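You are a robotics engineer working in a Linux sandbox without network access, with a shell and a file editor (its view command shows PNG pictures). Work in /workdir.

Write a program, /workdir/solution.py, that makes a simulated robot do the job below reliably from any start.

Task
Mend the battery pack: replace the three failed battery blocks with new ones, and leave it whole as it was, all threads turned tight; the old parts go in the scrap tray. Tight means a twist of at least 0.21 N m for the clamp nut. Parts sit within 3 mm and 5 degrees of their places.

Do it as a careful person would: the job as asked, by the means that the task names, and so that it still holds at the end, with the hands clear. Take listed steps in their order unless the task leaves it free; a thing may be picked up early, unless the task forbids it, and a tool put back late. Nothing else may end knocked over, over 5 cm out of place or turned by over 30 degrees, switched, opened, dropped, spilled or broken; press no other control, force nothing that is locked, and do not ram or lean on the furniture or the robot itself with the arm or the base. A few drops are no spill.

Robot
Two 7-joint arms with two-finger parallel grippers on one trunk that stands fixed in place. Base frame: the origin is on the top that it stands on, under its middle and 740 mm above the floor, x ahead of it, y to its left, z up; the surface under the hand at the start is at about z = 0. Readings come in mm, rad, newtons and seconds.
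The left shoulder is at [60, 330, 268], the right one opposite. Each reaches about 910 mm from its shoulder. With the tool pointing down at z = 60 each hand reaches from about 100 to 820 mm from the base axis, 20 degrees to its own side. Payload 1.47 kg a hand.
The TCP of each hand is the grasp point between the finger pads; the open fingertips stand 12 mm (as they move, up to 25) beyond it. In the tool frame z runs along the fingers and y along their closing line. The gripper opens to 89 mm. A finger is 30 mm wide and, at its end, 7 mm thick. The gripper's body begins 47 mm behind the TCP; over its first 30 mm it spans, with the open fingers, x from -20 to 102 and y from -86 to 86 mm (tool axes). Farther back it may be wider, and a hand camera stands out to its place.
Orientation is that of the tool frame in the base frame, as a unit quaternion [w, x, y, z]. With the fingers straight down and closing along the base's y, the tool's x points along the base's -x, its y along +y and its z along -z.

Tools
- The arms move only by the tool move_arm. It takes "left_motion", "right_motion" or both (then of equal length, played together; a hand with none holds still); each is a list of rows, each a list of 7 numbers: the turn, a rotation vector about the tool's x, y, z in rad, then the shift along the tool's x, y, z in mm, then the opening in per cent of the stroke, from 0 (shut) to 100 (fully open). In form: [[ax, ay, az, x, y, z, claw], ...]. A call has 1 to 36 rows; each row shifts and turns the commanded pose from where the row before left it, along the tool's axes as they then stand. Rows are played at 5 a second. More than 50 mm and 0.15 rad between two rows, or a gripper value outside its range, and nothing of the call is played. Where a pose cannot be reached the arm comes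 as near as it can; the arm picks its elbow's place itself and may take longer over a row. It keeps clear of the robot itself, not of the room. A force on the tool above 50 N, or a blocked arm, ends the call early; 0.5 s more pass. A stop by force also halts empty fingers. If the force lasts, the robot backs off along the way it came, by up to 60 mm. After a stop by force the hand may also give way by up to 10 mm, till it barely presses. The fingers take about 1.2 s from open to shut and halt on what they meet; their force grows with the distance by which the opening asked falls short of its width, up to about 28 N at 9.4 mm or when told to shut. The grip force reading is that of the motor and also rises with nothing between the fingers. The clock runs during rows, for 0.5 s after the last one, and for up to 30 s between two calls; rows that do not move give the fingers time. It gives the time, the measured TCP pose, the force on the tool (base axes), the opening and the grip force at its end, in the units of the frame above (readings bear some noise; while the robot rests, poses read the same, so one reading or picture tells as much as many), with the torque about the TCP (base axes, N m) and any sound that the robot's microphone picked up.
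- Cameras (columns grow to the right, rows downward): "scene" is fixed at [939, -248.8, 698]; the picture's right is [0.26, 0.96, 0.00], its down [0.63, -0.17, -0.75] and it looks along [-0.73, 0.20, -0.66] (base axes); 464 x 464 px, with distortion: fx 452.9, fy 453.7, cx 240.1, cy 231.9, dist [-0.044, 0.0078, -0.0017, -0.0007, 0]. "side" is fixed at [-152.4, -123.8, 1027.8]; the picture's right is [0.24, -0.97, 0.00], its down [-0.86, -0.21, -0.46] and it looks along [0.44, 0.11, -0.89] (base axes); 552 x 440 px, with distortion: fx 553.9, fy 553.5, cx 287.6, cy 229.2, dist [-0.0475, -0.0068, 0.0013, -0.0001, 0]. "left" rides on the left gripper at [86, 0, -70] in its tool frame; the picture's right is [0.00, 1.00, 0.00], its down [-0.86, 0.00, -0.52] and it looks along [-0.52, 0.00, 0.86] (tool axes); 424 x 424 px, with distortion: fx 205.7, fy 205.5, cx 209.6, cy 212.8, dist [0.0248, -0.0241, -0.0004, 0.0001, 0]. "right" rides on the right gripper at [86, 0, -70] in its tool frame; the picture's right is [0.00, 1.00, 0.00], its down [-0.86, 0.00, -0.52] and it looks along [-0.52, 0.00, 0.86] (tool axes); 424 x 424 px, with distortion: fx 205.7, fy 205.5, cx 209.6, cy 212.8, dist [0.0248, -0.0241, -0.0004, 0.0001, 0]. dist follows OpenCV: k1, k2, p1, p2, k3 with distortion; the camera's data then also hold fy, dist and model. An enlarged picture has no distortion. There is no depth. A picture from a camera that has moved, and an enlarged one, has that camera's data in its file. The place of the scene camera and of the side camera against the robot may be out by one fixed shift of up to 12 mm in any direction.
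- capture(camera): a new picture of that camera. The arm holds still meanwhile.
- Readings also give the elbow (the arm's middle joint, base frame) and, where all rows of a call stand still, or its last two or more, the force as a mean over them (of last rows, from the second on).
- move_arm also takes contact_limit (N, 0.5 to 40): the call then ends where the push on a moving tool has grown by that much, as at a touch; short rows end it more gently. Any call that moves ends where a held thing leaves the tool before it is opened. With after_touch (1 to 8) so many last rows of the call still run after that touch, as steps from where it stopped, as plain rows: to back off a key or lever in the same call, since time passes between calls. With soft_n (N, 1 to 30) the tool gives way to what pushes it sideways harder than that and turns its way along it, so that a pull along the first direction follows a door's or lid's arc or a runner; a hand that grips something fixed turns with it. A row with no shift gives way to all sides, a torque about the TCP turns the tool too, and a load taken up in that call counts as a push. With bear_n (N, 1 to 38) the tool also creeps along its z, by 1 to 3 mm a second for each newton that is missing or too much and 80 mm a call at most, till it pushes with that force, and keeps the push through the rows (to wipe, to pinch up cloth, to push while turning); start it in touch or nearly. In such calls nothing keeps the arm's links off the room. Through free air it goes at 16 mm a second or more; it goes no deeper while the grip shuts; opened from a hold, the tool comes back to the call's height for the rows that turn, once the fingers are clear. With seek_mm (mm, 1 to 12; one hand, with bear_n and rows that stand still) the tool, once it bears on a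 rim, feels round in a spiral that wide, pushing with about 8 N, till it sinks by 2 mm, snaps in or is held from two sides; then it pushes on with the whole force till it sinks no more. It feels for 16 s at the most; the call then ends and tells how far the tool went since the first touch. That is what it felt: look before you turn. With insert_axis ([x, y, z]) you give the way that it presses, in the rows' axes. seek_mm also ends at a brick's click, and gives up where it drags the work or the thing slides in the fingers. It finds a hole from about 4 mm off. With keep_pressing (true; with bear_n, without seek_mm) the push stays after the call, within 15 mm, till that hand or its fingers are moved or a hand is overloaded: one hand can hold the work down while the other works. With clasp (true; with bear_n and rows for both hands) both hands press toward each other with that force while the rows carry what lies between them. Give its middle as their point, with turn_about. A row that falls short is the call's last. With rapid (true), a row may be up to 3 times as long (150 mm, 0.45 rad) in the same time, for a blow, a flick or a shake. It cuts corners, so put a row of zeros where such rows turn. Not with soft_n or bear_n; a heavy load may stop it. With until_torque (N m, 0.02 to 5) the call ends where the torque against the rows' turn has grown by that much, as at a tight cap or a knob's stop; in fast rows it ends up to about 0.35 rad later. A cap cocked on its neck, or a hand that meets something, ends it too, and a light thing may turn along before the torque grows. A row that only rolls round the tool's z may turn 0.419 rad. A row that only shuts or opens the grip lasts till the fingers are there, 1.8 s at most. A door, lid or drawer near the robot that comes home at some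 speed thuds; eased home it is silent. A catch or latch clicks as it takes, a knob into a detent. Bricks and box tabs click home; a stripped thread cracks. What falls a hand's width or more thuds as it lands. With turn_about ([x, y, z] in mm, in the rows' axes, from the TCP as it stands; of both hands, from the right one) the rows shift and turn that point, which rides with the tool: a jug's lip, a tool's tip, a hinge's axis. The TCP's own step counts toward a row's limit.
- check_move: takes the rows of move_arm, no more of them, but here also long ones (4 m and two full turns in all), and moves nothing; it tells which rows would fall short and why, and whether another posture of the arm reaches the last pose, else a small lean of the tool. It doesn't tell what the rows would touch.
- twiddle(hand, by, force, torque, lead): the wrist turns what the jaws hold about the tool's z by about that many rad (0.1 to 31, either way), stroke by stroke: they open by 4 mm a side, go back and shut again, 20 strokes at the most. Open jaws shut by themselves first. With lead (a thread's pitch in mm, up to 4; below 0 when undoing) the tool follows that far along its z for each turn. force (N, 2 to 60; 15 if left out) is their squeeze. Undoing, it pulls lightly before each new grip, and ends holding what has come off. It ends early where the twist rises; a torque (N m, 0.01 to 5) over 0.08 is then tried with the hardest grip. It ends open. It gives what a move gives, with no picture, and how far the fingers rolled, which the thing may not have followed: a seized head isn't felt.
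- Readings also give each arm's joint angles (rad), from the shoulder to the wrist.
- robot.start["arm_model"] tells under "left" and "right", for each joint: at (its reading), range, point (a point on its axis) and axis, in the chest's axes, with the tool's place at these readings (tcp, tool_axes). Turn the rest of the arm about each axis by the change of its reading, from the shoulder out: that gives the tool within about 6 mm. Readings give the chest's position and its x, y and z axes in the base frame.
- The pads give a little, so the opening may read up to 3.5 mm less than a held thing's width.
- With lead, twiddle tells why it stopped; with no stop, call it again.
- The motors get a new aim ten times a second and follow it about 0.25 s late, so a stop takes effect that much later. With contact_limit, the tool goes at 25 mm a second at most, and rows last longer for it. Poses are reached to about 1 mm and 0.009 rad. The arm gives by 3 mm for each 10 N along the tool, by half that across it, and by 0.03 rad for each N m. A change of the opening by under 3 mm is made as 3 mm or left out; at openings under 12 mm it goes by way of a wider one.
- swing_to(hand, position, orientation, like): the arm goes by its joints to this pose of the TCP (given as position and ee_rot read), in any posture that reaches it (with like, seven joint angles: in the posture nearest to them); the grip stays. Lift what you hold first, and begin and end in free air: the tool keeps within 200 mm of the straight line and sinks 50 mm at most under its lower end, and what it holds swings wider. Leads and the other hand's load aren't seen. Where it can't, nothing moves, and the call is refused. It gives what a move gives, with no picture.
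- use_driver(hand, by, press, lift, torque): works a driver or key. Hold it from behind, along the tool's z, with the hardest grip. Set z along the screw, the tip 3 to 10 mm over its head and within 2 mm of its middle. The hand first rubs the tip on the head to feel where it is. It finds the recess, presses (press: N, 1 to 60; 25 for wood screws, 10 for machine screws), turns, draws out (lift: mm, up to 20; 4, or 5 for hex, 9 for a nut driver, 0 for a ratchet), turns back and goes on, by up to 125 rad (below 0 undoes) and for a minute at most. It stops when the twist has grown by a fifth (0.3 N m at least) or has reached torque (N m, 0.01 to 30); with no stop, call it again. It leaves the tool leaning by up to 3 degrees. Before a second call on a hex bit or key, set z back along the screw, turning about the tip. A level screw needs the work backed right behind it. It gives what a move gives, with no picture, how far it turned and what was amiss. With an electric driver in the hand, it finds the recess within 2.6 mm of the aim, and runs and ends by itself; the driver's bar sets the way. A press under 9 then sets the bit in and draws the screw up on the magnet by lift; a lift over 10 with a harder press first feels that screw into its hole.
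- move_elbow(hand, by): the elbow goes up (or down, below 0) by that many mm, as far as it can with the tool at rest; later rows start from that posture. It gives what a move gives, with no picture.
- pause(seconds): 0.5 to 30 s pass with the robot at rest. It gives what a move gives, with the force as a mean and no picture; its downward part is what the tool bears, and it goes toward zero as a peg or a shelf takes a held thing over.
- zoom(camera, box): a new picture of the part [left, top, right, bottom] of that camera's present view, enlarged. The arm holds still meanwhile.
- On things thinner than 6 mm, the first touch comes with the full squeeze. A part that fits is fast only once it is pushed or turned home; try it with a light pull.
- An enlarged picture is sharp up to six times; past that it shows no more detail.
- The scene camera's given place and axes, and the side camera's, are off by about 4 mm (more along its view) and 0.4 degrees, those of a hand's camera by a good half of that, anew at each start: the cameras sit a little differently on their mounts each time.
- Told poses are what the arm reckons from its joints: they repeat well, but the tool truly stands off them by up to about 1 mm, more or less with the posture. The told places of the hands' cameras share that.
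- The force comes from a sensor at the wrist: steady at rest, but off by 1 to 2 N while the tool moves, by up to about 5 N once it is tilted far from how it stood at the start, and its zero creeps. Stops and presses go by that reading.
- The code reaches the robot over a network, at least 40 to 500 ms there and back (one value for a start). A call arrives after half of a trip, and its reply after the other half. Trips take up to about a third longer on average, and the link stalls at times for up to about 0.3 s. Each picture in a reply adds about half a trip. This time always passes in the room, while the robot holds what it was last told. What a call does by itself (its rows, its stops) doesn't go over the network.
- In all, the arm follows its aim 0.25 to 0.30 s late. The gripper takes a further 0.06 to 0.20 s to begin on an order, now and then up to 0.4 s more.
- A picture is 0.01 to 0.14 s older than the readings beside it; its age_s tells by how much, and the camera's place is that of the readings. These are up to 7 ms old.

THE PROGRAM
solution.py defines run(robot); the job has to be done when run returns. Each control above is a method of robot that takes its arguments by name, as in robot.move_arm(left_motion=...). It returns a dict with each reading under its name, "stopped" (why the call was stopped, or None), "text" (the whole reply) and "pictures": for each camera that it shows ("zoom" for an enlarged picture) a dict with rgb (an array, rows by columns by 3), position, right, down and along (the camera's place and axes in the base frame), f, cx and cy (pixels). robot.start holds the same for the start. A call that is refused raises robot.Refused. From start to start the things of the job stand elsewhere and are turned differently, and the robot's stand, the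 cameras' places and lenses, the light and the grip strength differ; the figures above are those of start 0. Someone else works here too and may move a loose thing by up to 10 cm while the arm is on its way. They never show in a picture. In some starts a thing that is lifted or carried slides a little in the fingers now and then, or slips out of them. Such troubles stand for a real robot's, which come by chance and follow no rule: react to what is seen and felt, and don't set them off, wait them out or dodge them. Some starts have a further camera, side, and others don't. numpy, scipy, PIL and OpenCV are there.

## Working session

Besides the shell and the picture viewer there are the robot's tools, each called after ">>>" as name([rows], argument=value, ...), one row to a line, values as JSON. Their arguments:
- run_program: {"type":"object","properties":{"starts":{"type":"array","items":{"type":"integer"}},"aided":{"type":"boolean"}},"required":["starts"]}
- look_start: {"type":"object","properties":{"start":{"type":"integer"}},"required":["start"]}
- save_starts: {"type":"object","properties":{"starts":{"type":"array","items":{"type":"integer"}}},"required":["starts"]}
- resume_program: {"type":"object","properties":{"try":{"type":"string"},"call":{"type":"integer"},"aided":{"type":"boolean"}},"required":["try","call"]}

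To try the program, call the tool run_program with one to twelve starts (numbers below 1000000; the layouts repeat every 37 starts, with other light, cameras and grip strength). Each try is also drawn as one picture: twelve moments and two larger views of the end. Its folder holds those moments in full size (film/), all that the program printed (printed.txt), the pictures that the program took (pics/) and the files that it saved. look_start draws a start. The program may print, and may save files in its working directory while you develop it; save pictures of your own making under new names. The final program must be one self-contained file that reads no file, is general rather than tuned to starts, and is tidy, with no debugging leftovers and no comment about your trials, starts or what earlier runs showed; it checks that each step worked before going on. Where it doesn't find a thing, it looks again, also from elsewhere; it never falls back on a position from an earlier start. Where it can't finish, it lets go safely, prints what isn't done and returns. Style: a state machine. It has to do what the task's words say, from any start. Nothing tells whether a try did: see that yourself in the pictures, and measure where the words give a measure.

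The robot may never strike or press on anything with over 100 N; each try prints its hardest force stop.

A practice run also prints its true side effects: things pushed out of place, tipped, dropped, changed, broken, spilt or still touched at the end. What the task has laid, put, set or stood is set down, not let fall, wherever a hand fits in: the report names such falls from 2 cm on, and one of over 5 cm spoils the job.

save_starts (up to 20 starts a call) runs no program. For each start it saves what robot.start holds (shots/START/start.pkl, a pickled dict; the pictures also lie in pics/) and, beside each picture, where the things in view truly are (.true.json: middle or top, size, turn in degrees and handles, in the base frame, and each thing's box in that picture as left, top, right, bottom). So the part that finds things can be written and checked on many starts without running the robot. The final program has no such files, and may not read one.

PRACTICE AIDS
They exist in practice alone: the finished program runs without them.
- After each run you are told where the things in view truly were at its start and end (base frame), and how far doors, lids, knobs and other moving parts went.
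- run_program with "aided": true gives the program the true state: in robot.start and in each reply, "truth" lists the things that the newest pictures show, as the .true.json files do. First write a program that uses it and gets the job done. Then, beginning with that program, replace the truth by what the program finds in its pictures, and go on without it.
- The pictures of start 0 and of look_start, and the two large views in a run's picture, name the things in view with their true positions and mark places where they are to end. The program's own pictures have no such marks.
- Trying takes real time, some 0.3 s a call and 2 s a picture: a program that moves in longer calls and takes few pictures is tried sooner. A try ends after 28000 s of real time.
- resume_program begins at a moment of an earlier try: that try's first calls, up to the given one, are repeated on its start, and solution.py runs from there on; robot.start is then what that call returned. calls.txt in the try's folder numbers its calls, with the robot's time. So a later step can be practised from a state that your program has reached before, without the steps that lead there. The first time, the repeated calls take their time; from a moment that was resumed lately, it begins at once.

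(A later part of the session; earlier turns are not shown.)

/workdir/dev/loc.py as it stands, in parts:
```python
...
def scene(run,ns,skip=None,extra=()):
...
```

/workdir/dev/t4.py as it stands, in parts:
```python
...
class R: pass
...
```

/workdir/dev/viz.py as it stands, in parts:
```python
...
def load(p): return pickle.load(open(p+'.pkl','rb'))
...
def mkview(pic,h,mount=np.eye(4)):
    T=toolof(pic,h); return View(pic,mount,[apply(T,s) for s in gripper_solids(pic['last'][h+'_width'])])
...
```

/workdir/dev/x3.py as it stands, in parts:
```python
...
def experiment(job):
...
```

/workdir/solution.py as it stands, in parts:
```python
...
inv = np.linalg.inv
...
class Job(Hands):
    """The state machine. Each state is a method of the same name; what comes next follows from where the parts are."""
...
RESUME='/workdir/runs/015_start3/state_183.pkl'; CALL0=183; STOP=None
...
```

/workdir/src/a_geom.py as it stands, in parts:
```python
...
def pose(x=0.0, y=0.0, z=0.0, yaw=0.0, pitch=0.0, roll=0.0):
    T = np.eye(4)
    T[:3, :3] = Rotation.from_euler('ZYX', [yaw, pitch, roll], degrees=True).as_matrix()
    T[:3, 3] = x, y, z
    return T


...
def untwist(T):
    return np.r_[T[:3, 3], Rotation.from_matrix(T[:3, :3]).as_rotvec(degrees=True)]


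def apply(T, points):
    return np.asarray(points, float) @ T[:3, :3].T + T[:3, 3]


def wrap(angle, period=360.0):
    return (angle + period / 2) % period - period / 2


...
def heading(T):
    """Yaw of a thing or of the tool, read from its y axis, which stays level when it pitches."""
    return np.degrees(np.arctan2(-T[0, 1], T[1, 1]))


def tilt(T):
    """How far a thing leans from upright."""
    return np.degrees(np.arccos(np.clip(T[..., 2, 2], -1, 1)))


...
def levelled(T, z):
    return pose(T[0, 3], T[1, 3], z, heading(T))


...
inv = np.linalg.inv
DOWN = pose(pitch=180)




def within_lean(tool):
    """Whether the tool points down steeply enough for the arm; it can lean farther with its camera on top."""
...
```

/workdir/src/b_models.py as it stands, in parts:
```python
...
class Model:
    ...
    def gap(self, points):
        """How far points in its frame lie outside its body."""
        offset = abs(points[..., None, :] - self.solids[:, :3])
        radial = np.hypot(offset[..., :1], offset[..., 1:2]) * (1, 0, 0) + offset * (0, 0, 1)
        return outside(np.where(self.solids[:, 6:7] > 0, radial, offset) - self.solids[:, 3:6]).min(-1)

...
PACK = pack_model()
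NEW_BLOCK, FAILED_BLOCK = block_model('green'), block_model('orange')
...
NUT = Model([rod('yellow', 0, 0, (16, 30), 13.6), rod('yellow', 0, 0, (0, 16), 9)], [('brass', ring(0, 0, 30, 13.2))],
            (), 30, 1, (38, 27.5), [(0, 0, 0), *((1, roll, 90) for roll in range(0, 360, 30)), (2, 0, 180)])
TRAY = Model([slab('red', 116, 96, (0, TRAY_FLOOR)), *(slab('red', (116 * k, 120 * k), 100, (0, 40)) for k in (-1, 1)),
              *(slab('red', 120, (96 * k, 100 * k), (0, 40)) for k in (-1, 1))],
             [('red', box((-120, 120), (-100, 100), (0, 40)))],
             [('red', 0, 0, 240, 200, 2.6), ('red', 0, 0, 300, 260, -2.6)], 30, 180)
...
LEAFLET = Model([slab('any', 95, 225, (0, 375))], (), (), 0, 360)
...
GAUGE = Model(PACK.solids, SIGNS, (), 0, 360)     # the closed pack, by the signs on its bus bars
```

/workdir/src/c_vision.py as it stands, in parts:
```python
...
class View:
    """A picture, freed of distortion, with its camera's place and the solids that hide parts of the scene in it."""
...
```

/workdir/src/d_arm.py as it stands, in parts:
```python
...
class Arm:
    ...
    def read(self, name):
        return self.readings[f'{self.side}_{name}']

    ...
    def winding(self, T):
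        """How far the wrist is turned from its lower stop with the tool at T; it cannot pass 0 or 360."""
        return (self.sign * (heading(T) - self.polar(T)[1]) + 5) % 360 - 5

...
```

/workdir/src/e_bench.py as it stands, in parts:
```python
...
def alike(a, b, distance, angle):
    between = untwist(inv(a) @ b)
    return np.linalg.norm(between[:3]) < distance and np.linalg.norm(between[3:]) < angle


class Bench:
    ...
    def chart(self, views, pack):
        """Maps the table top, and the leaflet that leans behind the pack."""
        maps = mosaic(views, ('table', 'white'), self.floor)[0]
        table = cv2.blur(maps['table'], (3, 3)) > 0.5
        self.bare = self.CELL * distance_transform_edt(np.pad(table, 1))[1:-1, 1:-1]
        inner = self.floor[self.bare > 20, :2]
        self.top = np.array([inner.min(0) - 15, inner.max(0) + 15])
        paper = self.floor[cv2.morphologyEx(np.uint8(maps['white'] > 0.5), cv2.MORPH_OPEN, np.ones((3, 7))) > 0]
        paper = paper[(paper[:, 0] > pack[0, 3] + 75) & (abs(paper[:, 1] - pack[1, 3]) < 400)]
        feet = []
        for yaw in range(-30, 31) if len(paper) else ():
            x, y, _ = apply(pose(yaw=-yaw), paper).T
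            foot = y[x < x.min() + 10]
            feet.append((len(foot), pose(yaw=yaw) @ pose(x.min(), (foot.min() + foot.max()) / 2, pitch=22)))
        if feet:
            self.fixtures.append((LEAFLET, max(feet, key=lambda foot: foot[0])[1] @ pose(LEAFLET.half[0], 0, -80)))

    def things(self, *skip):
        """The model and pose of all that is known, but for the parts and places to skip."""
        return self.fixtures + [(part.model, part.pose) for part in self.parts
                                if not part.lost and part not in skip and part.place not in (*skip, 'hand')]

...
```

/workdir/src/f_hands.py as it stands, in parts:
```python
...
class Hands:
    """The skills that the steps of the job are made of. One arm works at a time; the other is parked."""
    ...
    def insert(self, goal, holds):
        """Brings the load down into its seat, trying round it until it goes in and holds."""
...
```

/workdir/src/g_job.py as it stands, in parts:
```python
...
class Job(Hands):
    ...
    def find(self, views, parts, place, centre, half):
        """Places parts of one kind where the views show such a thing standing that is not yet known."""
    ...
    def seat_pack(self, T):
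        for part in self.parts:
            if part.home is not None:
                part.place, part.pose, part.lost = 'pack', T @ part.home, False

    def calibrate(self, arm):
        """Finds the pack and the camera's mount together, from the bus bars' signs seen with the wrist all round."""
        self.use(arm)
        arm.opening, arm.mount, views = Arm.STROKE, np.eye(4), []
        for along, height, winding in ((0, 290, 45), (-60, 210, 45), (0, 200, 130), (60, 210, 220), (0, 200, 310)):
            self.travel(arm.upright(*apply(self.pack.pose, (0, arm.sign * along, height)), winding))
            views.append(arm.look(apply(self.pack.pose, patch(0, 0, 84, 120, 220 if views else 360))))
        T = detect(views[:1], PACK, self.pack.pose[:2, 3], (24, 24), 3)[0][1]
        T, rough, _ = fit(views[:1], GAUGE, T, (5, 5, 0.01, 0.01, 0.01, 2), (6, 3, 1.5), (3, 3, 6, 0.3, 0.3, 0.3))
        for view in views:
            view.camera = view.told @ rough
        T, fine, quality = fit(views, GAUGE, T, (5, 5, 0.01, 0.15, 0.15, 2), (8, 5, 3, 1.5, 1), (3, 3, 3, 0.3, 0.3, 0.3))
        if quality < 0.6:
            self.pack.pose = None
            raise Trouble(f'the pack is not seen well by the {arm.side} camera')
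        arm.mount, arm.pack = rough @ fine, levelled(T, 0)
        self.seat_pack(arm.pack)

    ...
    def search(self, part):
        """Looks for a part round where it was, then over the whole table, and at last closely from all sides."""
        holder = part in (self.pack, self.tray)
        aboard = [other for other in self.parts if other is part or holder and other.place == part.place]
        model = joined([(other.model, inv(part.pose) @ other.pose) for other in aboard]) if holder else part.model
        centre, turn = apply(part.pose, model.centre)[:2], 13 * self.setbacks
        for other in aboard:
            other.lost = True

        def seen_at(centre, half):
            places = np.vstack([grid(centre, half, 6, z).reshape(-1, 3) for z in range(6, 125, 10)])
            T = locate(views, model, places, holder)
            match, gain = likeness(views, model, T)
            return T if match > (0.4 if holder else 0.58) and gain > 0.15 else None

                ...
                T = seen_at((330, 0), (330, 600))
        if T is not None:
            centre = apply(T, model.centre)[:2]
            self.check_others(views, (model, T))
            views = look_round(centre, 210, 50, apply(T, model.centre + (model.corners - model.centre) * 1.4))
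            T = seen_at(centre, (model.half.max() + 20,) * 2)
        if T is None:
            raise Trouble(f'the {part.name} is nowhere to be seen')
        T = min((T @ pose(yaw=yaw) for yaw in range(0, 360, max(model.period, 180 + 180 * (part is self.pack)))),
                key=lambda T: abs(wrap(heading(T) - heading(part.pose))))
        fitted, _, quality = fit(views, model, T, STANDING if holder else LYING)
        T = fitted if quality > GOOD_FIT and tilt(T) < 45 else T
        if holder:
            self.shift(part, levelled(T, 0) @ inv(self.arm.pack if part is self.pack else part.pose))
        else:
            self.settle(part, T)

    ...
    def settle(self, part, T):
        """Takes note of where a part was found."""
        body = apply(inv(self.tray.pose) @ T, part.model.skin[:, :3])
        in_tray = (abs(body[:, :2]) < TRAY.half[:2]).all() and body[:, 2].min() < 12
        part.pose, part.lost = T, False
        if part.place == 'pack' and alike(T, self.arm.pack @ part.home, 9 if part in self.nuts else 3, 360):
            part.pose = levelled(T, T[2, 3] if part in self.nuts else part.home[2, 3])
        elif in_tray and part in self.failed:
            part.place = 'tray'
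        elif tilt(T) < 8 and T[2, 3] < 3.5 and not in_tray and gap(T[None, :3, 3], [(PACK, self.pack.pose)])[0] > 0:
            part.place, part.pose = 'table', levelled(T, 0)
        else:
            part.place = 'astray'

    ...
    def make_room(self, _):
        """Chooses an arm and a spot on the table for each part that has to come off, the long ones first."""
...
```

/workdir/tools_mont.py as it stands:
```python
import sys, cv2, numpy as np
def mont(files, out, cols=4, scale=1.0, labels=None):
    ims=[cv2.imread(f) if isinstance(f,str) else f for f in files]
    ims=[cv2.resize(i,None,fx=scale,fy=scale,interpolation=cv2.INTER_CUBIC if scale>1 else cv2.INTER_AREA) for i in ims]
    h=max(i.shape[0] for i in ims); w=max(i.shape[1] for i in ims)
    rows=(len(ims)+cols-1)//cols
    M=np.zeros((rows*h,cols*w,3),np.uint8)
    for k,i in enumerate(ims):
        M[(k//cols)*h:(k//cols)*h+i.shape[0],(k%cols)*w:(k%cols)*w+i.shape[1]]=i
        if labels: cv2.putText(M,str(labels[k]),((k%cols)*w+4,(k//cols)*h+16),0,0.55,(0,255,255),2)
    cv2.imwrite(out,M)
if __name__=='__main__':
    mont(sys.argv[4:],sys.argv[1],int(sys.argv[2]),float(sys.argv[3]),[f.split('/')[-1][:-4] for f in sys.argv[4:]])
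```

```bash
cd /workdir && cat build.py dev/harness.py; sed -n 45,62p old/src_v1/b_models.py; cat dev/fv.py dev/loc.py; ls runs shots | head -80
```

```text
import sys,glob,argparse
ap=argparse.ArgumentParser(); ap.add_argument('--dev',action='store_true'); ap.add_argument('--resume'); ap.add_argument('--stop',default=''); ap.add_argument('--extra'); a=ap.parse_args()
s=''.join(open(f).read() for f in sorted(glob.glob('/workdir/src/*.py')))
if a.dev:
    call=int(a.resume.split('_')[-1][:-4]) if a.resume else 0
    s+=f"\nRESUME={('/workdir/'+a.resume) if a.resume else None!r}; CALL0={call}; STOP={a.stop.split(',') if a.stop else None!r}\n"+open('/workdir/dev/harness.py').read()
    if a.extra: s+='\n'+open(a.extra).read()
compile(s,'solution.py','exec'); open('/workdir/solution.py','w').write(s); print(len(s.splitlines()),'lines')

# ======== dev harness (not part of the final program)
import pickle, os, sys, time, traceback
np.set_printoptions(precision=2, suppress=True, linewidth=220)
LOG = open('log.txt', 'w')
def log(*a): print(*a, file=LOG, flush=True)
MODELS = {k: v for k, v in globals().items() if isinstance(v, Model)}
def mname(m): return next((k for k, v in MODELS.items() if v.pattern is m.pattern), '?')
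TRUE_NAME = {'NEW_BLOCK': 'battery block', 'FAILED_BLOCK': 'failed battery block', 'RED_BAR': 'red bus bar', 'BLACK_BAR': 'black bus bar',
             'CLAMP_BAR': 'clamp bar', 'NUT': 'clamp nut', 'TRAY': 'scrap tray', 'PACK': 'clamp bar'}
class D: calls = CALL0; truth = None; pic = 0; clock = 0.0; job = None; last = {}
def yawp(T): return np.r_[T[:3, 3], heading(T)]
class Proxy:
    def __init__(s, r): s.r = r; s.start = r.start; s.Refused = r.Refused
    def __getattr__(s, name):
        f = getattr(s.r, name)
        def call(**kw):
            D.calls += 1
            try: r = f(**kw)
            except Exception as e: log('REFUSED', name, e); raise
            if r.get('truth') is not None and name in ('capture', 'zoom'): D.truth = r['truth']
            if name == 'move_arm':
                h = 'left' if 'left_motion' in kw else 'right'; rows = np.array(kw[h + '_motion']); D.clock = r['clock']; D.last = r
                ex = [l.replace('the force on the tool changed by as much as was asked; the commanded pose now lies on the row\'s line, as far along as the tool got', 'touch')[:170] for l in r['text'].split('\n') if not l.startswith(('left_', 'right_', 'chest', 'clock', 'stops so')) and 'joints allow' not in l]
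                q = r[h + '_ee_rot']; R = Rotation.from_quat([*q[1:], q[0]]).as_matrix(); o = {k: v for k, v in kw.items() if 'motion' not in k}
                log(f"{D.calls} {r['clock']:.1f} {h[0]} {sys._getframe(3).f_code.co_name}/{sys._getframe(2).f_code.co_name} n{len(rows)} {list(o.values()) or ''} p{r[h+'_position']} y{np.degrees(np.arctan2(-R[0,1],R[1,1])):.1f} j{np.degrees(r[h+'_joint angles'][6]):.0f}",
                    f"F{np.round(r.get(h+'_mean force', r[h+'_ft_force']),1)} T{r[h+'_ft_torque'][2]} w{r[h+'_width']}", *ex)
            elif name == 'check_move': log(D.calls, 'check', r['text'][:200])
            return r
        return call
def true_of(model, T):
    n = TRUE_NAME[mname(model)]
    if model is not MODELS[mname(model)]: model = MODELS[mname(model)]; T = T @ pose(z=15 - model.grasp.height)
    c = apply(T, (0, 0, 80 if model is PACK else model.size[2] / 2))
    ts = [t for t in D.truth or [] if t['name'] == n and 'centre' in t]
    if not ts: return None
    t = min(ts, key=lambda t: np.linalg.norm(np.array(t['centre']) - c))
    e = c - t['centre']; yw = t['yaw'] + (90 if 'block' in n or model is PACK or model is TRAY else 0)
    return f"err{e} dyaw{0 if model is NUT else wrap(heading(T) - yw, 360 if model is NEW_BLOCK else 180):.1f} tilt{t.get('tilt')}"
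_View = View.__init__
def view_init(s, picture, mount=np.eye(4), cover=()):
    _View(s, picture, mount, cover); D.pic += 1; s.n = D.pic
    p = {k: v for k, v in picture.items() if k != 'rgb'}; p['png'] = cv2.imencode('.png', picture['rgb'])[1]
    os.makedirs('v', exist_ok=True)
    a = D.job.arm if D.job else None
    pickle.dump(dict(pic=p, mount=mount, cover=list(cover), truth=D.truth, tool=a and a.pose, width=a and a.width, side=a and a.side), open(f'v/{D.pic:03d}.pkl', 'wb'))
View.__init__ = view_init
_fit = fit
FITS = []
def fit(views, model, T, spread, *a, **k):
    r = _fit(views, model, T, spread, *a, **k); who = sys._getframe(1).f_code.co_name
    if who == '<listcomp>': who = sys._getframe(2).f_code.co_name
    if who != 'measure_load' or r[2] > 0.4: log(f"   FIT {who} v{views[0].n} {mname(model)} q{r[2]:.2f} d{untwist(inv(T) @ r[0])}", true_of(model, r[0]) or '', f"mount{untwist(r[1])}" if model is PACK else '')
    FITS.append(dict(who=who, views=[v.n for v in views], model=mname(model), prior=T, spread=spread, args=a, result=r[0], q=r[2])); pickle.dump(FITS, open('fits.pkl', 'wb'))
    return r
_detect = detect
def detect(views, model, *a, **k):
    r = _detect(views, model, *a, **k)
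    log(f"   DETECT v{views[0].n} {mname(model)}", [(round(float(s), 2), *np.round(yawp(T)[[0, 1, 3]]).astype(int).tolist()) for s, T in r[:6]])
    return r
_rise = Hands.measure_load
def measure_load(s):
    h = s.arm.held; _rise(s); log('   HELD', untwist(s.arm.held @ DOWN), 'change', untwist(inv(h) @ s.arm.held))
Hands.measure_load = measure_load
class P(pickle.Pickler):
    def persistent_id(s, o):
        if isinstance(o, Proxy): return 'robot'
        if isinstance(o, Model): return mname(o)
        if isinstance(o, type) and o in (Job, Arm, Part, Bench, View): return o.__name__
class U(pickle.Unpickler):
    def persistent_load(s, k): return D.robot if k == 'robot' else globals()[k]
def wrap_state(name):
    f = getattr(Job, name)
    def g(s, subject):
        if sys._getframe(1).f_code.co_name == 'run':
            log(f"=== {name} {getattr(subject, 'name', getattr(subject, 'side', ''))} call {D.calls} t {D.clock:.0f}")
            P(open(f'state_{D.calls}.pkl', 'wb')).dump(s)
            if STOP and name in STOP: raise KeyboardInterrupt
        try: return f(s, subject)
        except Trouble as e: log('!!! TROUBLE', name, e); raise
    setattr(Job, name, g)
for st in State:
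    if st.name not in ('FINISH', 'DONE'): wrap_state(st.name.lower())
def run(robot):
    D.robot = Proxy(robot); D.truth = robot.start.get('truth')
    if RESUME:
        job = U(open(RESUME, 'rb')).load(); D.job = job
        first = next(job.to_do()); sv = job.survey
        def once(_): job.__dict__.pop('survey')
        job.survey = once
    else: job = Job(D.robot); D.job = job
    try:
        if 'experiment' in globals(): experiment(job)
        else: job.run(robot.Refused)
    except KeyboardInterrupt: print('stopped')
    except Exception: log(traceback.format_exc()); print(traceback.format_exc()[-600:])
    print(f'clock {D.clock:.0f} calls {D.calls}')
                  + [('yellow', np.array([[152.7 * k, 8 * k, 7.6], [152.7 * k, -8 * k, 7.6]])) for k in (-1, 1)],
                  [('yellow', 0, 0, 306, 16, 1.25), ('yellow', 0, 0, 340, 64, -1.0)], 10, 180, Grasp(35, 12, 25))
NUT = Model((28, 28, 30), [('brass', rings(0, 0, (30, 13.2)))],
            [('yellow', 0, 0, 22, 22, 1.25), ('yellow', 0, 0, 64, 64, -1.3)], 30, 1, Grasp(38, 28, 40))
TRAY = Model((240, 200, 40), [('red', box((-120, 120), (-100, 100), (0, 40)))],
             [('red', 0, 0, 240, 200, 2.6), ('red', 0, 0, 300, 260, -2.6)], 30, 180)

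RED_SEAT, BLACK_SEAT, CLAMP_SEAT = pose(RAIL, 0, BAR_SEAT, 90), pose(-RAIL, 0, BAR_SEAT, 90), pose(0, 0, BLOCK_TOP, 90)
PACK = Model((130, 336, STUD_TOP),
             [mark for mark in placed(RED_BAR.marks, RED_SEAT) + placed(BLACK_BAR.marks, BLACK_SEAT)
              if mark[0] == 'white'],
             [('red', RAIL, 0, 14, 298, 0.45), ('black', -RAIL, 0, 14, 298, 0.15), ('yellow', 0, 0, 16, 306, 0.5),
              ('red', 0, 0, 14, 298, -0.3), ('yellow', 0, 0, 100, 360, -0.3)], 86, 360)


def corners(model):
    length, width, height = model.size
    return box((-length / 2, length / 2), (-width / 2, width / 2), (0, height))
"""offline: reload views / fits of a run"""
import sys,pickle,glob
sys.path.insert(0,'/workdir'); sys.path.insert(0,'/workdir/dev')
from viz import *
def view(run,n):
    d=pickle.load(open(f'/workdir/runs/{run}/v/{n:03d}.pkl','rb')); p=dict(d['pic']); p['rgb']=cv2.imdecode(p['png'],1)
    v=View(p,d['mount'],d['cover']); v.d=d; return v
def fits(run): return pickle.load(open(f'/workdir/runs/{run}/fits.pkl','rb'))
def show(v,model,T,s=2,span=1):
    im=draw(v,[],s); e=find_edges(v,v.camera,model,T,span)
    px=v.project(apply(T,e[:,:3]))[0]; size=np.linalg.norm(e[:,5:7],axis=1); miss=((px-e[:,3:5])*e[:,5:7]).sum(1)
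    ok=(e[:,7]>0)&(abs(miss)<0.5+0.6*size)
    for p,o in zip(px,ok): cv2.circle(im,tuple((((p+0.5)*s-0.5)*16).astype(int)),20,(255,255,0) if o else (255,0,255),-1,cv2.LINE_AA,4)
    return im
if __name__=='__main__':
    ims=[];lab=[]
    for a in sys.argv[3:]:
        run,ns=a.split(':')
        for n in map(int,ns.split(',')):
            v=view(run,n); F=[f for f in fits(run) if f['views']==[n]]
            if F:
                f=F[0]; ims.append(show(v,globals()[f['model']],f['result'],float(sys.argv[2]))); lab.append(f"{run} v{n} q{f['q']:.2f}")
            else: ims.append(draw(v,[],float(sys.argv[2]))); lab.append(f'{run} v{n}')
    mont(ims,'/workdir/tmp/m.png',int(sys.argv[1]),1,lab)
import sys; sys.path.insert(0,'/workdir/dev')
from fv import *
import time
TM={'battery block':NEW_BLOCK,'failed battery block':FAILED_BLOCK,'red bus bar':RED_BAR,'black bus bar':BLACK_BAR,'clamp bar':CLAMP_BAR,'clamp nut':NUT}
COLUMN=Model([rod('any',0,0,(0,260),62)],(),(),0,1)
LEAF=Model([slab('any',95,220,(-80,290))],(),(),0,1)
def scene(run,ns,skip=None,extra=()):
    ts=[]
    for n in ns:
        for t in view(run,n).d['truth'] or []:
            if not any(u['name']==t['name'] and u.get('centre')==t.get('centre') for u in ts): ts.append(t)
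    out=[]
    import json; ts+=[t for t in json.load(open(glob.glob(f'/workdir/shots/{int(run.split("start")[1])%37}/pics/*scene.true.json')[0]))['things'] if t['name']=='leaflet']
    if run.endswith('t3'): ts.append(dict(name='leaflet',centre=[640,-5,133],yaw=-90))
    for t in ts:
        if t['name'] in TM and 'centre' in t and t.get('tilt',0)<5:
            m=TM[t['name']]; c=t['centre']; out.append((m,pose(c[0],c[1],c[2]-m.half[2],t['yaw']+(90 if 'block' in t['name'] else 0))))
        if t['name']=='battery cradle': out.append((PACK,pose(*t['centre'][:2],0,t['yaw']+90)))
        if t['name']=='scrap tray': out.append((TRAY,pose(*t.get('top',t.get('centre'))[:2],0,t['yaw']+(90 if t['size'][0]<t['size'][1] else 0))))
        if t['name']=='leaflet': out.append((LEAF,pose(t['centre'][0]-96,t['centre'][1],0,t['yaw']+90,22)@pose(90)))
    return out+[(COLUMN,pose(*p)) for p in ((0,0),(60,330),(60,-330))]+list(extra),ts
def outline_img(v,things,s=2):
    im=draw(v,[],s)
    for m,T in things:
        for so in m.solids:
            if so[6]: cs=[apply(T,ring(so[0],so[1],so[2]+k*so[5],so[3])) for k in (-1,1)]
            else: cs=[apply(T,so[:3]+so[3:6]*box((-1,1),(-1,1),(k,k))) for k in (-1,1)]
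            for c in cs+[np.vstack(cs)]:
                uv=(v.project(c)[0].clip(-3000,3000)+0.5)*s-0.5
                cv2.polylines(im,[cv2.convexHull((uv*16).astype(np.int32))],True,(255,255,0),1,cv2.LINE_AA,4)
    return im
def crop(v,m,T,size=300):
    px=v.project(apply(T,m.corners))[0]; c=(px.min(0)+px.max(0))/2; r=max((px.max(0)-px.min(0)).max()/2*1.15,22)
    s=size/(2*r); im=outline_img(v,[(m,T)],s); o=((c+0.5)*s-size/2).astype(int)
    im=np.pad(im,((1000,1000),(1000,1000),(0,0))); o=o.clip(-999,im.shape[0]-1001-size)+1000
    return im[o[1]:o[1]+size,o[0]:o[0]+size]
if __name__=='__main__':
    ims=[]; TABLE=((-100,-590),(640,590))
    for run,ns,m,c in [('017_start3',range(8,12),NUT,(485,300)),('017_start3',range(16,20),NEW_BLOCK,(438,335)),('017_start3',range(27,31),BLACK_BAR,(305,33)),
                     ('015_start0',(32,33),BLACK_BAR,(294,-218)),('016_start3',range(47,55),NEW_BLOCK,(400,300))]:
        things,ts=scene(run,ns); t=time.time()
        vs=[view(run,n).expect(things,TABLE) for n in ns]; t1=time.time()
        pl=np.concatenate([grid(c,(200,200),6,z).reshape(-1,3) for z in range(6,125,10)])
        T=locate(vs,m,pl); g,a=weigh(vs,m.skin,T[None]); k,_=weigh(vs,m.skin,T[None],False)
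        print(run,f'{t1-t:.1f}s {time.time()-t1:.1f}s',apply(T,m.centre),f'tilt {tilt(T):.0f} gain {g[0]/a[0]:.2f} match {k[0]/a[0]:.2f}',[(u['centre'],u['tilt']) for u in ts if u.get('tilt',0)>5])
        ims+=[crop(v,m,T) for v in (vs*2)[:4]]
    mont(ims,'/workdir/tmp/m.png',4,1)
runs:
002_start0
003_start0
004_start0
004_start1
004_start10
005_start1
006_start1
007_start1
008_start0
008_start10
008_start12
008_start13
008_start16
008_start18
008_start19
008_start2
008_start3
008_start5
008_start7
008_start8
009_start1
010_start1
011_start1
012_start37
012_start38
012_start41
012_start42
012_start43
012_start44
012_start45
012_start46
013_start0
014_start0
014_start3
015_start0
015_start3
016_start3
017_start3
018_start3
019_start3
020_start3

shots:
0
1
10
11
12
13
14
15
16
17
18
19
2
3
4
5
6
7
8
9
```

View /workdir/start0/pics/000_scene.png

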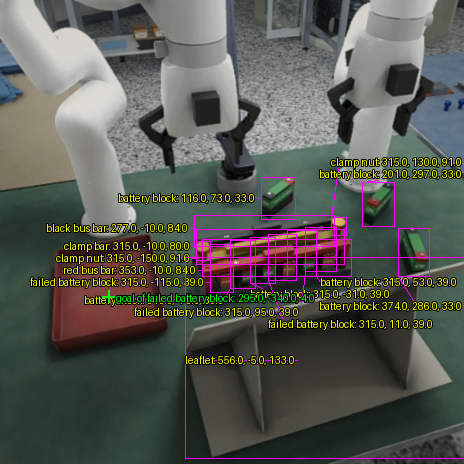

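```bash
cd /workdir && cp dev/harness.py old/harness_v1.py && cat > dev/harness.py <<'EOF'

# ======== dev harness (not part of the final program)
import pickle, os, sys, time, traceback
np.set_printoptions(precision=2, suppress=True, linewidth=220)
LOG = open('log.txt', 'w')
def log(*a): print(*a, file=LOG, flush=True)
MODELS = {k: v for k, v in globals().items() if isinstance(v, Model)}
def mname(m): return next((k for k, v in MODELS.items() if v is m), 'JOINED')
TRUE_NAME = {'NEW_BLOCK': 'battery block', 'FAILED_BLOCK': 'failed battery block', 'RED_BAR': 'red bus bar', 'BLACK_BAR': 'black bus bar',
             'CLAMP_BAR': 'clamp bar', 'NUT': 'clamp nut', 'TRAY': 'scrap tray', 'GAUGE': 'clamp bar'}
class D: calls = CALL0; truth = None; pic = 0; clock = 0.0; job = None; last = {}; t0 = time.process_time()
def yawp(T): return np.r_[T[:3, 3], heading(T)]
def who(k):
    names = []
    f = sys._getframe(k)
    while f is not None and len(names) < 2:
        if not f.f_code.co_name.startswith('<') and f.f_code.co_name not in ('g', 'w'): names.append(f.f_code.co_name)
        f = f.f_back
    return '/'.join(names[::-1])
class Proxy:
    def __init__(s, r): s.r = r; s.start = r.start; s.Refused = r.Refused
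    def __getattr__(s, name):
        f = getattr(s.r, name)
        def call(**kw):
            D.calls += 1
            cpu = time.process_time() - D.t0
            if cpu > 2.5: log(f'   CPU {cpu:.1f}')
            try: r = f(**kw)
            except Exception as e: log('REFUSED', name, e); raise
            finally: D.t0 = time.process_time()
            if r.get('truth') is not None and name in ('capture', 'zoom'): D.truth = r['truth']
            if name == 'move_arm':
                h = 'left' if 'left_motion' in kw else 'right'; rows = np.array(kw[h + '_motion']); D.clock = r['clock']; D.last = r
                ex = [l.replace('the force on the tool changed by as much as was asked; the commanded pose now lies on the row\'s line, as far along as the tool got', 'touch')[:170] for l in r['text'].split('\n') if not l.startswith(('left_', 'right_', 'chest', 'clock', 'stops so')) and 'joints allow' not in l]
                q = r[h + '_ee_rot']; R = Rotation.from_quat([*q[1:], q[0]]).as_matrix(); o = {k: v for k, v in kw.items() if 'motion' not in k}
                log(f"{D.calls} {r['clock']:.1f} {h[0]} {who(3)} n{len(rows)} {list(o.values()) or ''} p{r[h+'_position']} y{np.degrees(np.arctan2(-R[0,1],R[1,1])):.1f} j{np.degrees(r[h+'_joint angles'][6]):.0f}",
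                    f"F{np.round(r.get(h+'_mean force', r[h+'_ft_force']),1)} T{r[h+'_ft_torque'][2]} w{r[h+'_width']}", *ex)
            elif name == 'check_move' and 'fall short' in r['text']: log(D.calls, 'check', r['text'][:200])
            return r
        return call
def true_of(model, T):
    n = TRUE_NAME.get(mname(model))
    c = apply(T, (0, 0, 80) if model is GAUGE else model.centre)
    ts = [t for t in D.truth or [] if t['name'] == n and 'centre' in t]
    if not ts: return ''
    t = min(ts, key=lambda t: np.linalg.norm(np.array(t['centre']) - c))
    e = c - t['centre']; yw = t['yaw'] + (90 if 'block' in n or model is GAUGE or model is TRAY else 0)
    return f"err{e} dyaw{0 if model is NUT else wrap(heading(T) - yw, 360 if model is NEW_BLOCK else 180):.1f} tilt{t.get('tilt')}"
_View = View.__init__
def view_init(s, picture, mount=np.eye(4), cover=()):
    _View(s, picture, mount, cover); D.pic += 1; s.n = D.pic
    p = {k: v for k, v in picture.items() if k != 'rgb'}; p['png'] = cv2.imencode('.png', picture['rgb'])[1]
    os.makedirs('v', exist_ok=True)
    a = D.job.arm if D.job else None
    s.saved = dict(pic=p, mount=mount, cover=list(cover), truth=D.truth, tool=a and a.pose, width=a and a.width, side=a and a.side)
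    pickle.dump(s.saved, open(f'v/{D.pic:03d}.pkl', 'wb'))
View.__init__ = view_init
_expect = View.expect
def expect(s, things, table):
    s.saved.update(things=[(mname(m), T) for m, T in things], table=table); pickle.dump(s.saved, open(f'v/{s.n:03d}.pkl', 'wb'))
    return _expect(s, things, table)
View.expect = expect
FITS = []
def keep(**k): FITS.append(k); pickle.dump(FITS, open('fits.pkl', 'wb'))
_fit = fit
def fit(views, model, T, spread, *a, **k):
    r = _fit(views, model, T, spread, *a, **k)
    log(f"   FIT {who(2)} v{views[0].n} {mname(model)} q{r[2]:.2f} d{untwist(inv(T) @ r[0])}", true_of(model, r[0]), f"mount{untwist(r[1])}" if model is GAUGE else '')
    keep(who=who(2), views=[v.n for v in views], model=mname(model), prior=T, spread=spread, args=a, result=r[0], q=r[2])
    return r
_detect = detect
def detect(views, model, *a, **k):
    r = _detect(views, model, *a, **k)
    log(f"   DETECT v{views[0].n} {mname(model)}", [(round(float(s), 2), *np.round(yawp(T)[[0, 1, 3]]).astype(int).tolist()) for s, T in r[:5]])
    return r
_likeness = likeness
def likeness(views, model, T):
    r = _likeness(views, model, T)
    log(f"   LIKE {who(2)} v{[v.n for v in views]} {mname(model)} at{apply(T, model.centre)} tilt{tilt(T):.0f} match{r[0]:.2f} gain{r[1]:.2f}", true_of(model, T))
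    keep(who=who(2), views=[v.n for v in views], model=mname(model), result=T, q=r[0])
    return r
def after(cls, name, note):
    f = getattr(cls, name)
    def w(*a, **k):
        r = f(*a, **k); log('   ' + name.upper(), note(r, *a)); return r
    setattr(cls, name, w)
after(Job, 'settle', lambda r, s, part, T: f'{part.name} {part.place} {yawp(part.pose)} tilt {tilt(T):.0f} {true_of(part.model, T)}')
after(Job, 'shift', lambda r, s, part, T: f'{part.name} {untwist(inv(part.pose) @ T @ part.pose)}')
after(Bench, 'chart', lambda r, s, *a: f'top {s.top.ravel()} leaflet {[yawp(T) for m, T in s.fixtures[3:]]}')
after(Job, 'make_room', lambda r, s, *a: [(p.name, p.arm.side, np.round(yawp(p.spot)).tolist()) for p in s.parts if p.spot is not None])
after(Hands, 'bring_over', lambda r, s, *a: f'{yawp(r)} tilt {tilt(r):.0f}')
after(Hands, 'probe', lambda r, *a: f'{r:.1f}')
_close_in = Hands.close_in
def close_in(s, part):
    g = s.arm.grip; T = part.pose @ g.pose
    log(f"   GRIP {s.arm.side} {part.name} {part.place} cost{g.cost:.0f} width{g.width:.1f} open{s.arm.opening} steps{g.rests[0][0]} tool{yawp(T)} lean{180 - tilt(T):.0f} wind{s.arm.winding(T):.0f}")
    return _close_in(s, part)
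Hands.close_in = close_in
CLASSES = (Job, Arm, Part, Bench, View, Grip)
class P(pickle.Pickler):
    def persistent_id(s, o):
        if isinstance(o, Proxy): return 'robot'
        if isinstance(o, Model): return mname(o)
        if isinstance(o, type) and o in CLASSES: return o.__name__
class U(pickle.Unpickler):
    def persistent_load(s, k): return D.robot if k == 'robot' else globals()[k]
def wrap_state(name):
    f = getattr(Job, name)
    def g(s, subject):
        if sys._getframe(1).f_code.co_name == 'run':
            log(f"=== {name} {getattr(subject, 'name', getattr(subject, 'side', ''))} call {D.calls} t {D.clock:.0f}")
            P(open(f'state_{D.calls}.pkl', 'wb')).dump(s)
            if STOP and name in STOP: raise KeyboardInterrupt
        try: return f(s, subject)
        except Trouble as e: log('!!! TROUBLE', name, e); raise
    setattr(Job, name, g)
for st in State:
    if st.name not in ('FINISH', 'DONE'): wrap_state(st.name.lower())
def run(robot):
    D.robot = Proxy(robot); D.truth = robot.start.get('truth')
    D.job = job = U(open(RESUME, 'rb')).load() if RESUME else Job(D.robot)
    try:
        if 'experiment' in globals(): experiment(job)
        else: job.run(robot.Refused)
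    except KeyboardInterrupt: print('stopped')
    except Exception: log(traceback.format_exc()); print(traceback.format_exc()[-600:])
    print(f'clock {D.clock:.0f} calls {D.calls}')
EOF
cat dev/viz.py dev/t4.py; ls runs/008_start0 runs/012_start37 | head -60; ls tmp | head -50
```

```text
import sys,pickle,glob
sys.path.insert(0,'/workdir')
import numpy as np, cv2
np.set_printoptions(precision=2,suppress=True,linewidth=200)
from tools_mont import mont
G={}
for f in sorted(glob.glob('/workdir/src/[a-c]_*.py')): exec(compile(open(f).read(),f,'exec'),globals())
def load(p): return pickle.load(open(p+'.pkl','rb'))
def toolof(pic,h):
    q=pic['last'][h+'_ee_rot']; T=np.eye(4); T[:3,:3]=Rotation.from_quat([*q[1:],q[0]]).as_matrix(); T[:3,3]=pic['last'][h+'_position']; return T
def mkview(pic,h,mount=np.eye(4)):
    T=toolof(pic,h); return View(pic,mount,[apply(T,s) for s in gripper_solids(pic['last'][h+'_width'])])
def draw(view,items,s=2,camera=None,edges=None):
    im=cv2.resize(view.rgb[:,:,::-1].astype(np.uint8),None,fx=s,fy=s,interpolation=cv2.INTER_CUBIC)
    m=cv2.resize(view.open,None,fx=s,fy=s,interpolation=cv2.INTER_NEAREST)<0.5
    im[m]=(im[m]*0.7+np.array([70,0,40])).astype(np.uint8)
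    for model,T in items:
        for ch,p in model.marks:
            uv=(view.project(apply(T,p),camera)[0].clip(-3000,3000)+0.5)*s-0.5
            cv2.polylines(im,[cv2.convexHull((uv*16).astype(np.int32))],True,(255,255,0),1,cv2.LINE_AA,4)
    if edges is not None:
        for e in edges: cv2.circle(im,tuple((((e[3:5]+0.5)*s-0.5)*16).astype(int)),16,(255,0,255),-1,cv2.LINE_AA,4)
    return im
import sys; sys.path.insert(0,'/workdir/dev')
from viz import *
import time
for f in sorted(glob.glob('/workdir/src/[d-z]_*.py')): exec(compile(open(f).read(),f,'exec'),globals())
class R: pass
ims=[]
for s in (0,2,3,5,7,8,10,12,13,16,18,19):
    r=R(); r.start=pickle.load(open(f'shots/{s}/start.pkl','rb')); j=Job(r); d=f'runs/008_start{s}/'
    views=[mkview(load(d+'ovL0'),'left'),mkview(load(d+'ovR0'),'right')]
    j.find(views,[j.pack],(350,0),(220,330))
    for part in (j.pack,j.clamp,*j.bus_bars,*j.nuts): part.place,part.pose='pack',j.pack.pose@(np.eye(4) if part.home is None else part.home)
    j.bench.chart(views,j.pack); j.find(views,[j.tray],(340,0),(320,630)); ok=j.find(views,j.spares,(340,0),(320,630))
    t=time.time(); j.make_room(None); print(s,ok,round(time.time()-t,1),[p.arm.side[0] for p in (j.clamp,*j.bus_bars,*j.nuts)])
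    room=np.minimum(j.bench.bare,j.bench.gap(j.bench.floor)); im=cv2.cvtColor(np.uint8(np.clip(room*3+40*(room>0),0,200)),cv2.COLOR_GRAY2BGR); im=cv2.resize(im,None,fx=2,fy=2)
    for p in j.parts:
        for T,c in ((p.pose if p.place!='unknown' else None,(0,255,0)),(p.spot,(0,0,255))):
            if T is not None:
                q=(apply(T,corners(p.model))[:,[1,0]]+[650,0])/2.5; cv2.polylines(im,[cv2.convexHull(q.astype(np.int32))],True,c)
    for k,f in enumerate(j.bench.front): cv2.circle(im,(2*k,int(f/2.5)),1,(255,128,0))
    ims.append(im)
mont(ims,'tmp/m.png',3,1,[0,2,3,5,7,8,10,12,13,16,18,19])
runs/008_start0:
calleft0.pkl
calleft0.png
calleft1.pkl
calleft1.png
calleft2.pkl
calleft2.png
calleft3.pkl
calleft3.png
calleft4.pkl
calleft4.png
calls.txt
calright0.pkl
calright0.png
calright1.pkl
calright1.png
calright2.pkl
calright2.png
calright3.pkl
calright3.png
calright4.pkl
calright4.png
film
film.png
log.txt
ovL0.pkl
ovL0.png
ovL1.pkl
ovL1.png
ovR0.pkl
ovR0.png
ovR1.pkl
ovR1.png
pics
printed.txt
solution.py
truth.pkl

runs/012_start37:
calls.txt
film
film.png
log.txt
pics
printed.txt
solution.py
m.png
m1.png
m2.png
```

```bash
cd /workdir && python - <<'EOF'
import re
def sub(f,a,b):
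    s=open(f).read(); assert s.count(a)==1,(f,a,s.count(a)); open(f,'w').write(s.replace(a,b))
g='src/g_job.py'
sub(g,"            self.pack.pose = None\n","            self.pack.pose, self.pack.lost = None, True\n")
sub('src/e_bench.py',"self.fixtures.append((LEAFLET, max(feet, key=lambda foot: foot[0])[1] @ pose(LEAFLET.half[0], 0, -80)))",
 "self.fixtures[3:] = [(LEAFLET, max(feet, key=lambda foot: foot[0])[1] @ pose(LEAFLET.half[0], 0, -80))]")
sub(g,"""        holder = part in (self.pack, self.tray)
        aboard""","""        holder, before = part in (self.pack, self.tray), self.pack.pose
        if part.place == 'pack' and not holder:
            self.search(self.pack)
            part.lost = alike(before, self.pack.pose, 2, 1)
            if not part.lost:
                return
        aboard""")
sub(g,"""        def seen_at(centre, half):
            places""","""        def seen_at(centre, half):
            if not views:
                return None
            places""")
sub(g,"""        T = min((T @ pose(yaw=yaw) for yaw in range(0, 360, max(model.period, 180 + 180 * (part is self.pack)))),
                key=lambda T: abs(wrap(heading(T) - heading(part.pose))))
""","""        if holder and abs(wrap(heading(T) - heading(part.pose))) > 90:
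            T = T @ pose(yaw=180)
""")
sub(g,"""        if part.place == 'pack' and alike(T, self.arm.pack @ part.home, 9 if part in self.nuts else 3, 360):
            part.pose = levelled(T, T[2, 3] if part in self.nuts else part.home[2, 3])
""","""        seated = tilt(T) < 5 and alike(T, self.arm.pack @ part.home, 9 if part in self.nuts else 3, 360)
        if seated and (part.place == 'pack' or part in self.failed):
            part.place, part.pose = 'pack', levelled(T, T[2, 3] if part in self.nuts else part.home[2, 3])
""")
sub('src/a_geom.py',"DOWN = pose(pitch=180)\n\n\n\n\n","DOWN = pose(pitch=180)\n\n\n")
s=open('src/b_models.py').read(); open('src/b_models.py','w').write('\n\n'+s.lstrip('\n'))
EOF
cat > dev/t6.py <<'EOF'
import sys; sys.path.insert(0,'/workdir/dev')
from viz import *
import time
for f in sorted(glob.glob('/workdir/src/[d-z]_*.py')): exec(compile(open(f).read(),f,'exec'),globals())
class R: pass
ims=[]; S=(0,2,3,5,7,8,10,12,13,16,18,19)
for s in S:
    r=R(); r.start=pickle.load(open(f'shots/{s}/start.pkl','rb')); j=Job(r); d=f'runs/008_start{s}/'
    views=[mkview(load(d+'ovL0'),'left'),mkview(load(d+'ovR0'),'right')]
    t=time.time()
    j.find(views,[j.pack],'pack',(350,0),(220,330)); j.seat_pack(j.pack.pose)
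    j.bench.chart(views,j.pack.pose); ok1=j.find(views,[j.tray],'tray',(340,0),(320,630)); ok=j.find(views,j.spares,'table',(340,0),(320,630))
    t1=time.time(); j.make_room(None); print(s,ok1,ok,round(t1-t,1),round(time.time()-t1,1),[p.arm.side[0] for p in (j.clamp,*j.bus_bars,*j.nuts)],j.bench.top.ravel(),[np.r_[T[:3,3],heading(T)] for m,T in j.bench.fixtures[3:]])
    room=np.minimum(j.bench.bare,np.minimum(*[gap(j.bench.floor+(0,0,z),j.bench.things()) for z in (8,45)])); im=cv2.cvtColor(np.uint8(np.clip(room*3+40*(room>0),0,200)),cv2.COLOR_GRAY2BGR); im=cv2.resize(im,None,fx=2,fy=2)
    for p in j.parts:
        for T,c in ((p.pose,(0,255,0)),(p.spot,(0,0,255))):
            if T is not None:
                q=(apply(T,p.model.corners)[:,[1,0]]+[650,0])/2.5; cv2.polylines(im,[cv2.convexHull(q.astype(np.int32))],True,c)
    ims.append(im)
mont(ims,'tmp/m.png',3,1,S)
EOF
python dev/t6.py
```

```text
0 True False 7.7 3.4 ['l', 'l', 'l', 'r', 'l'] [  70. -610.  695.  590.] [array([ 516.37,  -10.79, -109.76,    2.  ])]
2 True False 7.8 3.6 ['l', 'l', 'l', 'r', 'l'] [  70. -645.  695.  540.] [array([ 612.02,  -50.77, -109.76,    2.  ])]
3 True False 8.2 3.5 ['l', 'l', 'r', 'r', 'l'] [  70. -610.  695.  580.] [array([ 600.93,   21.69, -109.76,    2.  ])]
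5 True False 7.9 3.5 ['r', 'l', 'r', 'r', 'l'] [  70. -560.  695.  645.] [array([ 552.56,  -56.75, -109.76,   -2.  ])]
7 True False 8.1 3.5 ['r', 'r', 'l', 'r', 'l'] [  70. -555.  695.  635.] [array([ 549.68,  -35.87, -109.76,   -1.  ])]
8 True False 7.8 3.4 ['r', 'l', 'l', 'r', 'l'] [  70. -645.  695.  540.] [array([ 523.11,  -15.  , -109.76,   -0.  ])]
10 True False 8.2 3.5 ['r', 'l', 'l', 'r', 'l'] [  70. -645.  695.  540.] [array([ 514.02,   21.1 , -109.76,    4.  ])]
12 True False 8.1 3.6 ['r', 'l', 'l', 'r', 'l'] [  70. -565.  695.  645.] [array([ 553.82,   92.69, -109.76,    3.  ])]
13 True False 8.0 3.4 ['l', 'l', 'l', 'r', 'l'] [  70. -645.  695.  540.] [array([ 546.91,  -15.4 , -109.76,   11.  ])]
16 True False 8.1 3.7 ['r', 'l', 'r', 'r', 'l'] [  70. -560.  695.  645.] [array([ 604.63,   38.37, -109.76,    1.  ])]
18 True False 8.1 3.6 ['l', 'l', 'l', 'r', 'l'] [  70. -645.  695.  495.] [array([ 505.3 , -166.9 , -109.76,   -5.  ])]
19 True False 8.1 3.6 ['l', 'l', 'l', 'r', 'l'] [  70. -615.  695.  585.] [array([ 603.11,  -45.  , -109.76,   -0.  ])]
```

```bash
cd /workdir && cat > dev/t7.py <<'EOF'
import sys; sys.path.insert(0,'/workdir/dev')
from viz import *
import time,json
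for f in sorted(glob.glob('/workdir/src/[d-z]_*.py')): exec(compile(open(f).read(),f,'exec'),globals())
class R: pass
ims=[]; S=(0,2,3,5,7,8,10,12,13,16,18,19)
for s in S:
    d=f'runs/008_start{s}/'
    views=[mkview(load(d+'ovL0'),'left'),mkview(load(d+'ovR0'),'right')]
    tr=[t['centre'][:2] for t in json.load(open(glob.glob(f'shots/{s}/pics/*scene.true.json')[0]))['things'] if t['name']=='battery block' and t['centre'][2]<35]
    h=detect(views,NEW_BLOCK,(340,0),(320,630),2.5,count=7)
    print(s,[(round(float(a),2),'T' if min(np.hypot(*(T[:2,3]-c)) for c in tr)<10 else '') for a,T in h], round(float(detect(views,PACK,(350,0),(220,330),4)[0][0]),2), round(float(detect(views,TRAY,(340,0),(320,630),4)[0][0]),2))
EOF
python dev/t7.py; grep -n "def find" -A14 old/src_v1/g_job.py 2>/dev/null || grep -n "def find" -A14 old/src_v1/*.py; grep -n "def block_model" -A12 old/src_v1/b_models.py
```

```text
0 [(0.94, 'T'), (0.94, 'T'), (0.89, 'T'), (0.65, ''), (0.62, ''), (0.61, ''), (0.57, '')] 0.97 0.94
2 [(0.97, 'T'), (0.95, 'T'), (0.94, 'T'), (0.62, ''), (0.6, ''), (0.58, ''), (0.56, '')] 0.95 0.92
3 [(0.94, ''), (0.93, 'T'), (0.87, ''), (0.87, 'T'), (0.65, ''), (0.59, ''), (0.58, '')] 0.96 0.92
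5 [(0.97, 'T'), (0.95, 'T'), (0.7, ''), (0.67, 'T'), (0.65, ''), (0.64, ''), (0.64, '')] 0.99 0.9
7 [(0.94, 'T'), (0.93, 'T'), (0.92, 'T'), (0.82, ''), (0.74, ''), (0.64, ''), (0.61, '')] 0.98 0.92
8 [(0.94, 'T'), (0.93, 'T'), (0.82, 'T'), (0.56, ''), (0.56, ''), (0.54, ''), (0.52, '')] 0.95 0.92
10 [(0.92, 'T'), (0.9, 'T'), (0.81, 'T'), (0.62, ''), (0.61, ''), (0.59, ''), (0.58, '')] 0.99 0.93
12 [(0.93, 'T'), (0.93, 'T'), (0.81, 'T'), (0.62, ''), (0.56, ''), (0.54, ''), (0.51, '')] 0.92 0.92
13 [(0.96, 'T'), (0.94, 'T'), (0.92, 'T'), (0.81, ''), (0.58, ''), (0.56, ''), (0.56, '')] 0.96 0.93
16 [(0.94, 'T'), (0.92, 'T'), (0.9, 'T'), (0.71, ''), (0.62, ''), (0.61, ''), (0.6, '')] 0.98 0.88
18 [(0.96, 'T'), (0.92, 'T'), (0.91, 'T'), (0.68, ''), (0.63, ''), (0.63, ''), (0.61, '')] 0.98 0.93
19 [(0.93, 'T'), (0.92, 'T'), (0.87, 'T'), (0.67, ''), (0.61, ''), (0.61, ''), (0.6, '')] 0.97 0.91
old/src_v1/c_vision.py:125:def find_edges(view, camera, model, T, span):
old/src_v1/c_vision.py-126-    """Looks for the outline of each mark within span mm of where the pose T puts it.
old/src_v1/c_vision.py-127-
old/src_v1/c_vision.py-128-    Gives a row for each point of it in view: the model's point, the pixel found, the normal in mm a pixel,
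old/src_v1/c_vision.py-129-    the weight (0 where no edge shows) and the point's share of its mark.
old/src_v1/c_vision.py-130-    """
old/src_v1/c_vision.py-131-    found = []
old/src_v1/c_vision.py-132-    for channel, points in model.marks:
old/src_v1/c_vision.py-133-        pixels = view.project(apply(T, points), camera)[0]
old/src_v1/c_vision.py-134-        start = cv2.convexHull(pixels.astype(np.float32), returnPoints=False)[:, 0]
old/src_v1/c_vision.py-135-        start, end = (start, np.roll(start, -1)) if len(points) > 2 else np.array([[0], [1]])
old/src_v1/c_vision.py-136-        side = pixels[end] - pixels[start]
old/src_v1/c_vision.py-137-        length = np.linalg.norm(side, axis=1) + 1e-9
old/src_v1/c_vision.py-138-        number = int(np.clip(length.sum() / 3, 8, 80))
old/src_v1/c_vision.py-139-        due = np.sqrt(np.linalg.norm(points[end] - points[start], axis=1))   # short sides get more than their share
--
old/src_v1/f_job.py:60:    def find(self, views, parts, centre, half):
old/src_v1/f_job.py-61-        """Places parts of one kind on the table, where the views show such a thing that is not yet known."""
old/src_v1/f_job.py-62-        model, missing = parts[0].model, list(parts)
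old/src_v1/f_job.py-63-        for score, T in detect(views, model, centre, half, 2.5 if model.grasp else 4.0, count=len(parts) + 6):
old/src_v1/f_job.py-64-            if missing and score > 0.6 and self.bench.gap(raised(T, 2)[:3, 3], *missing) > 0:
old/src_v1/f_job.py-65-                part = missing.pop(0)
old/src_v1/f_job.py-66-                part.place, part.pose = 'table', T
old/src_v1/f_job.py-67-        return not missing
old/src_v1/f_job.py-68-
old/src_v1/f_job.py-69-    def sight(self, part, spread=STANDING):
old/src_v1/f_job.py-70-        """Looks at a part where it is thought to be and refines its pose; tells whether it is there."""
old/src_v1/f_job.py-71-        view = self.arm.look(apply(part.pose, corners(part.model)))
old/src_v1/f_job.py-72-        T, _, quality = fit([view], part.model, part.pose, spread)
old/src_v1/f_job.py-73-        if quality > GOOD_FIT:
old/src_v1/f_job.py-74-            part.pose = levelled(T, part.pose[2, 3])
24:def block_model(label):
25-    marks = [(label, patch(0, 0, 62.2, 54, 22)), ('red', patch(RAIL, 0, 62.2, 18, 22))]
26-    marks += [('white', rings(x, 0, (62.5, 4), (66, 4))) for x in (-RAIL, RAIL)]
27-    pattern = [(label, 0, 0, 54, 20, 0.4), ('red', RAIL, 0, 18, 20, 0.6), ('red', RAIL, 0, 44, 46, -0.45),
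28-               ('black', -RAIL, 0, 18, 20, 0.2)]
29-    return Model((96, 25, 66), marks, pattern, 62, 360, Grasp(61.5, 25, 46))
30-
31-
32-def bus_bar_model(colour):
33-    strokes = [(10, 2.4), (2.4, 10)] if colour == 'red' else [(10, 2.4)]
34-    marks = [('white', patch(x, 0, 12.4, *stroke)) for x in (-85, 85) for stroke in strokes]
35-    marks += [(colour, box((-149, 149), (-8, 8), (0, 12)))]
36-    marks += [('hole', rings(x, 0, (12, 3.5))) for x in (-STUD, STUD)]
```

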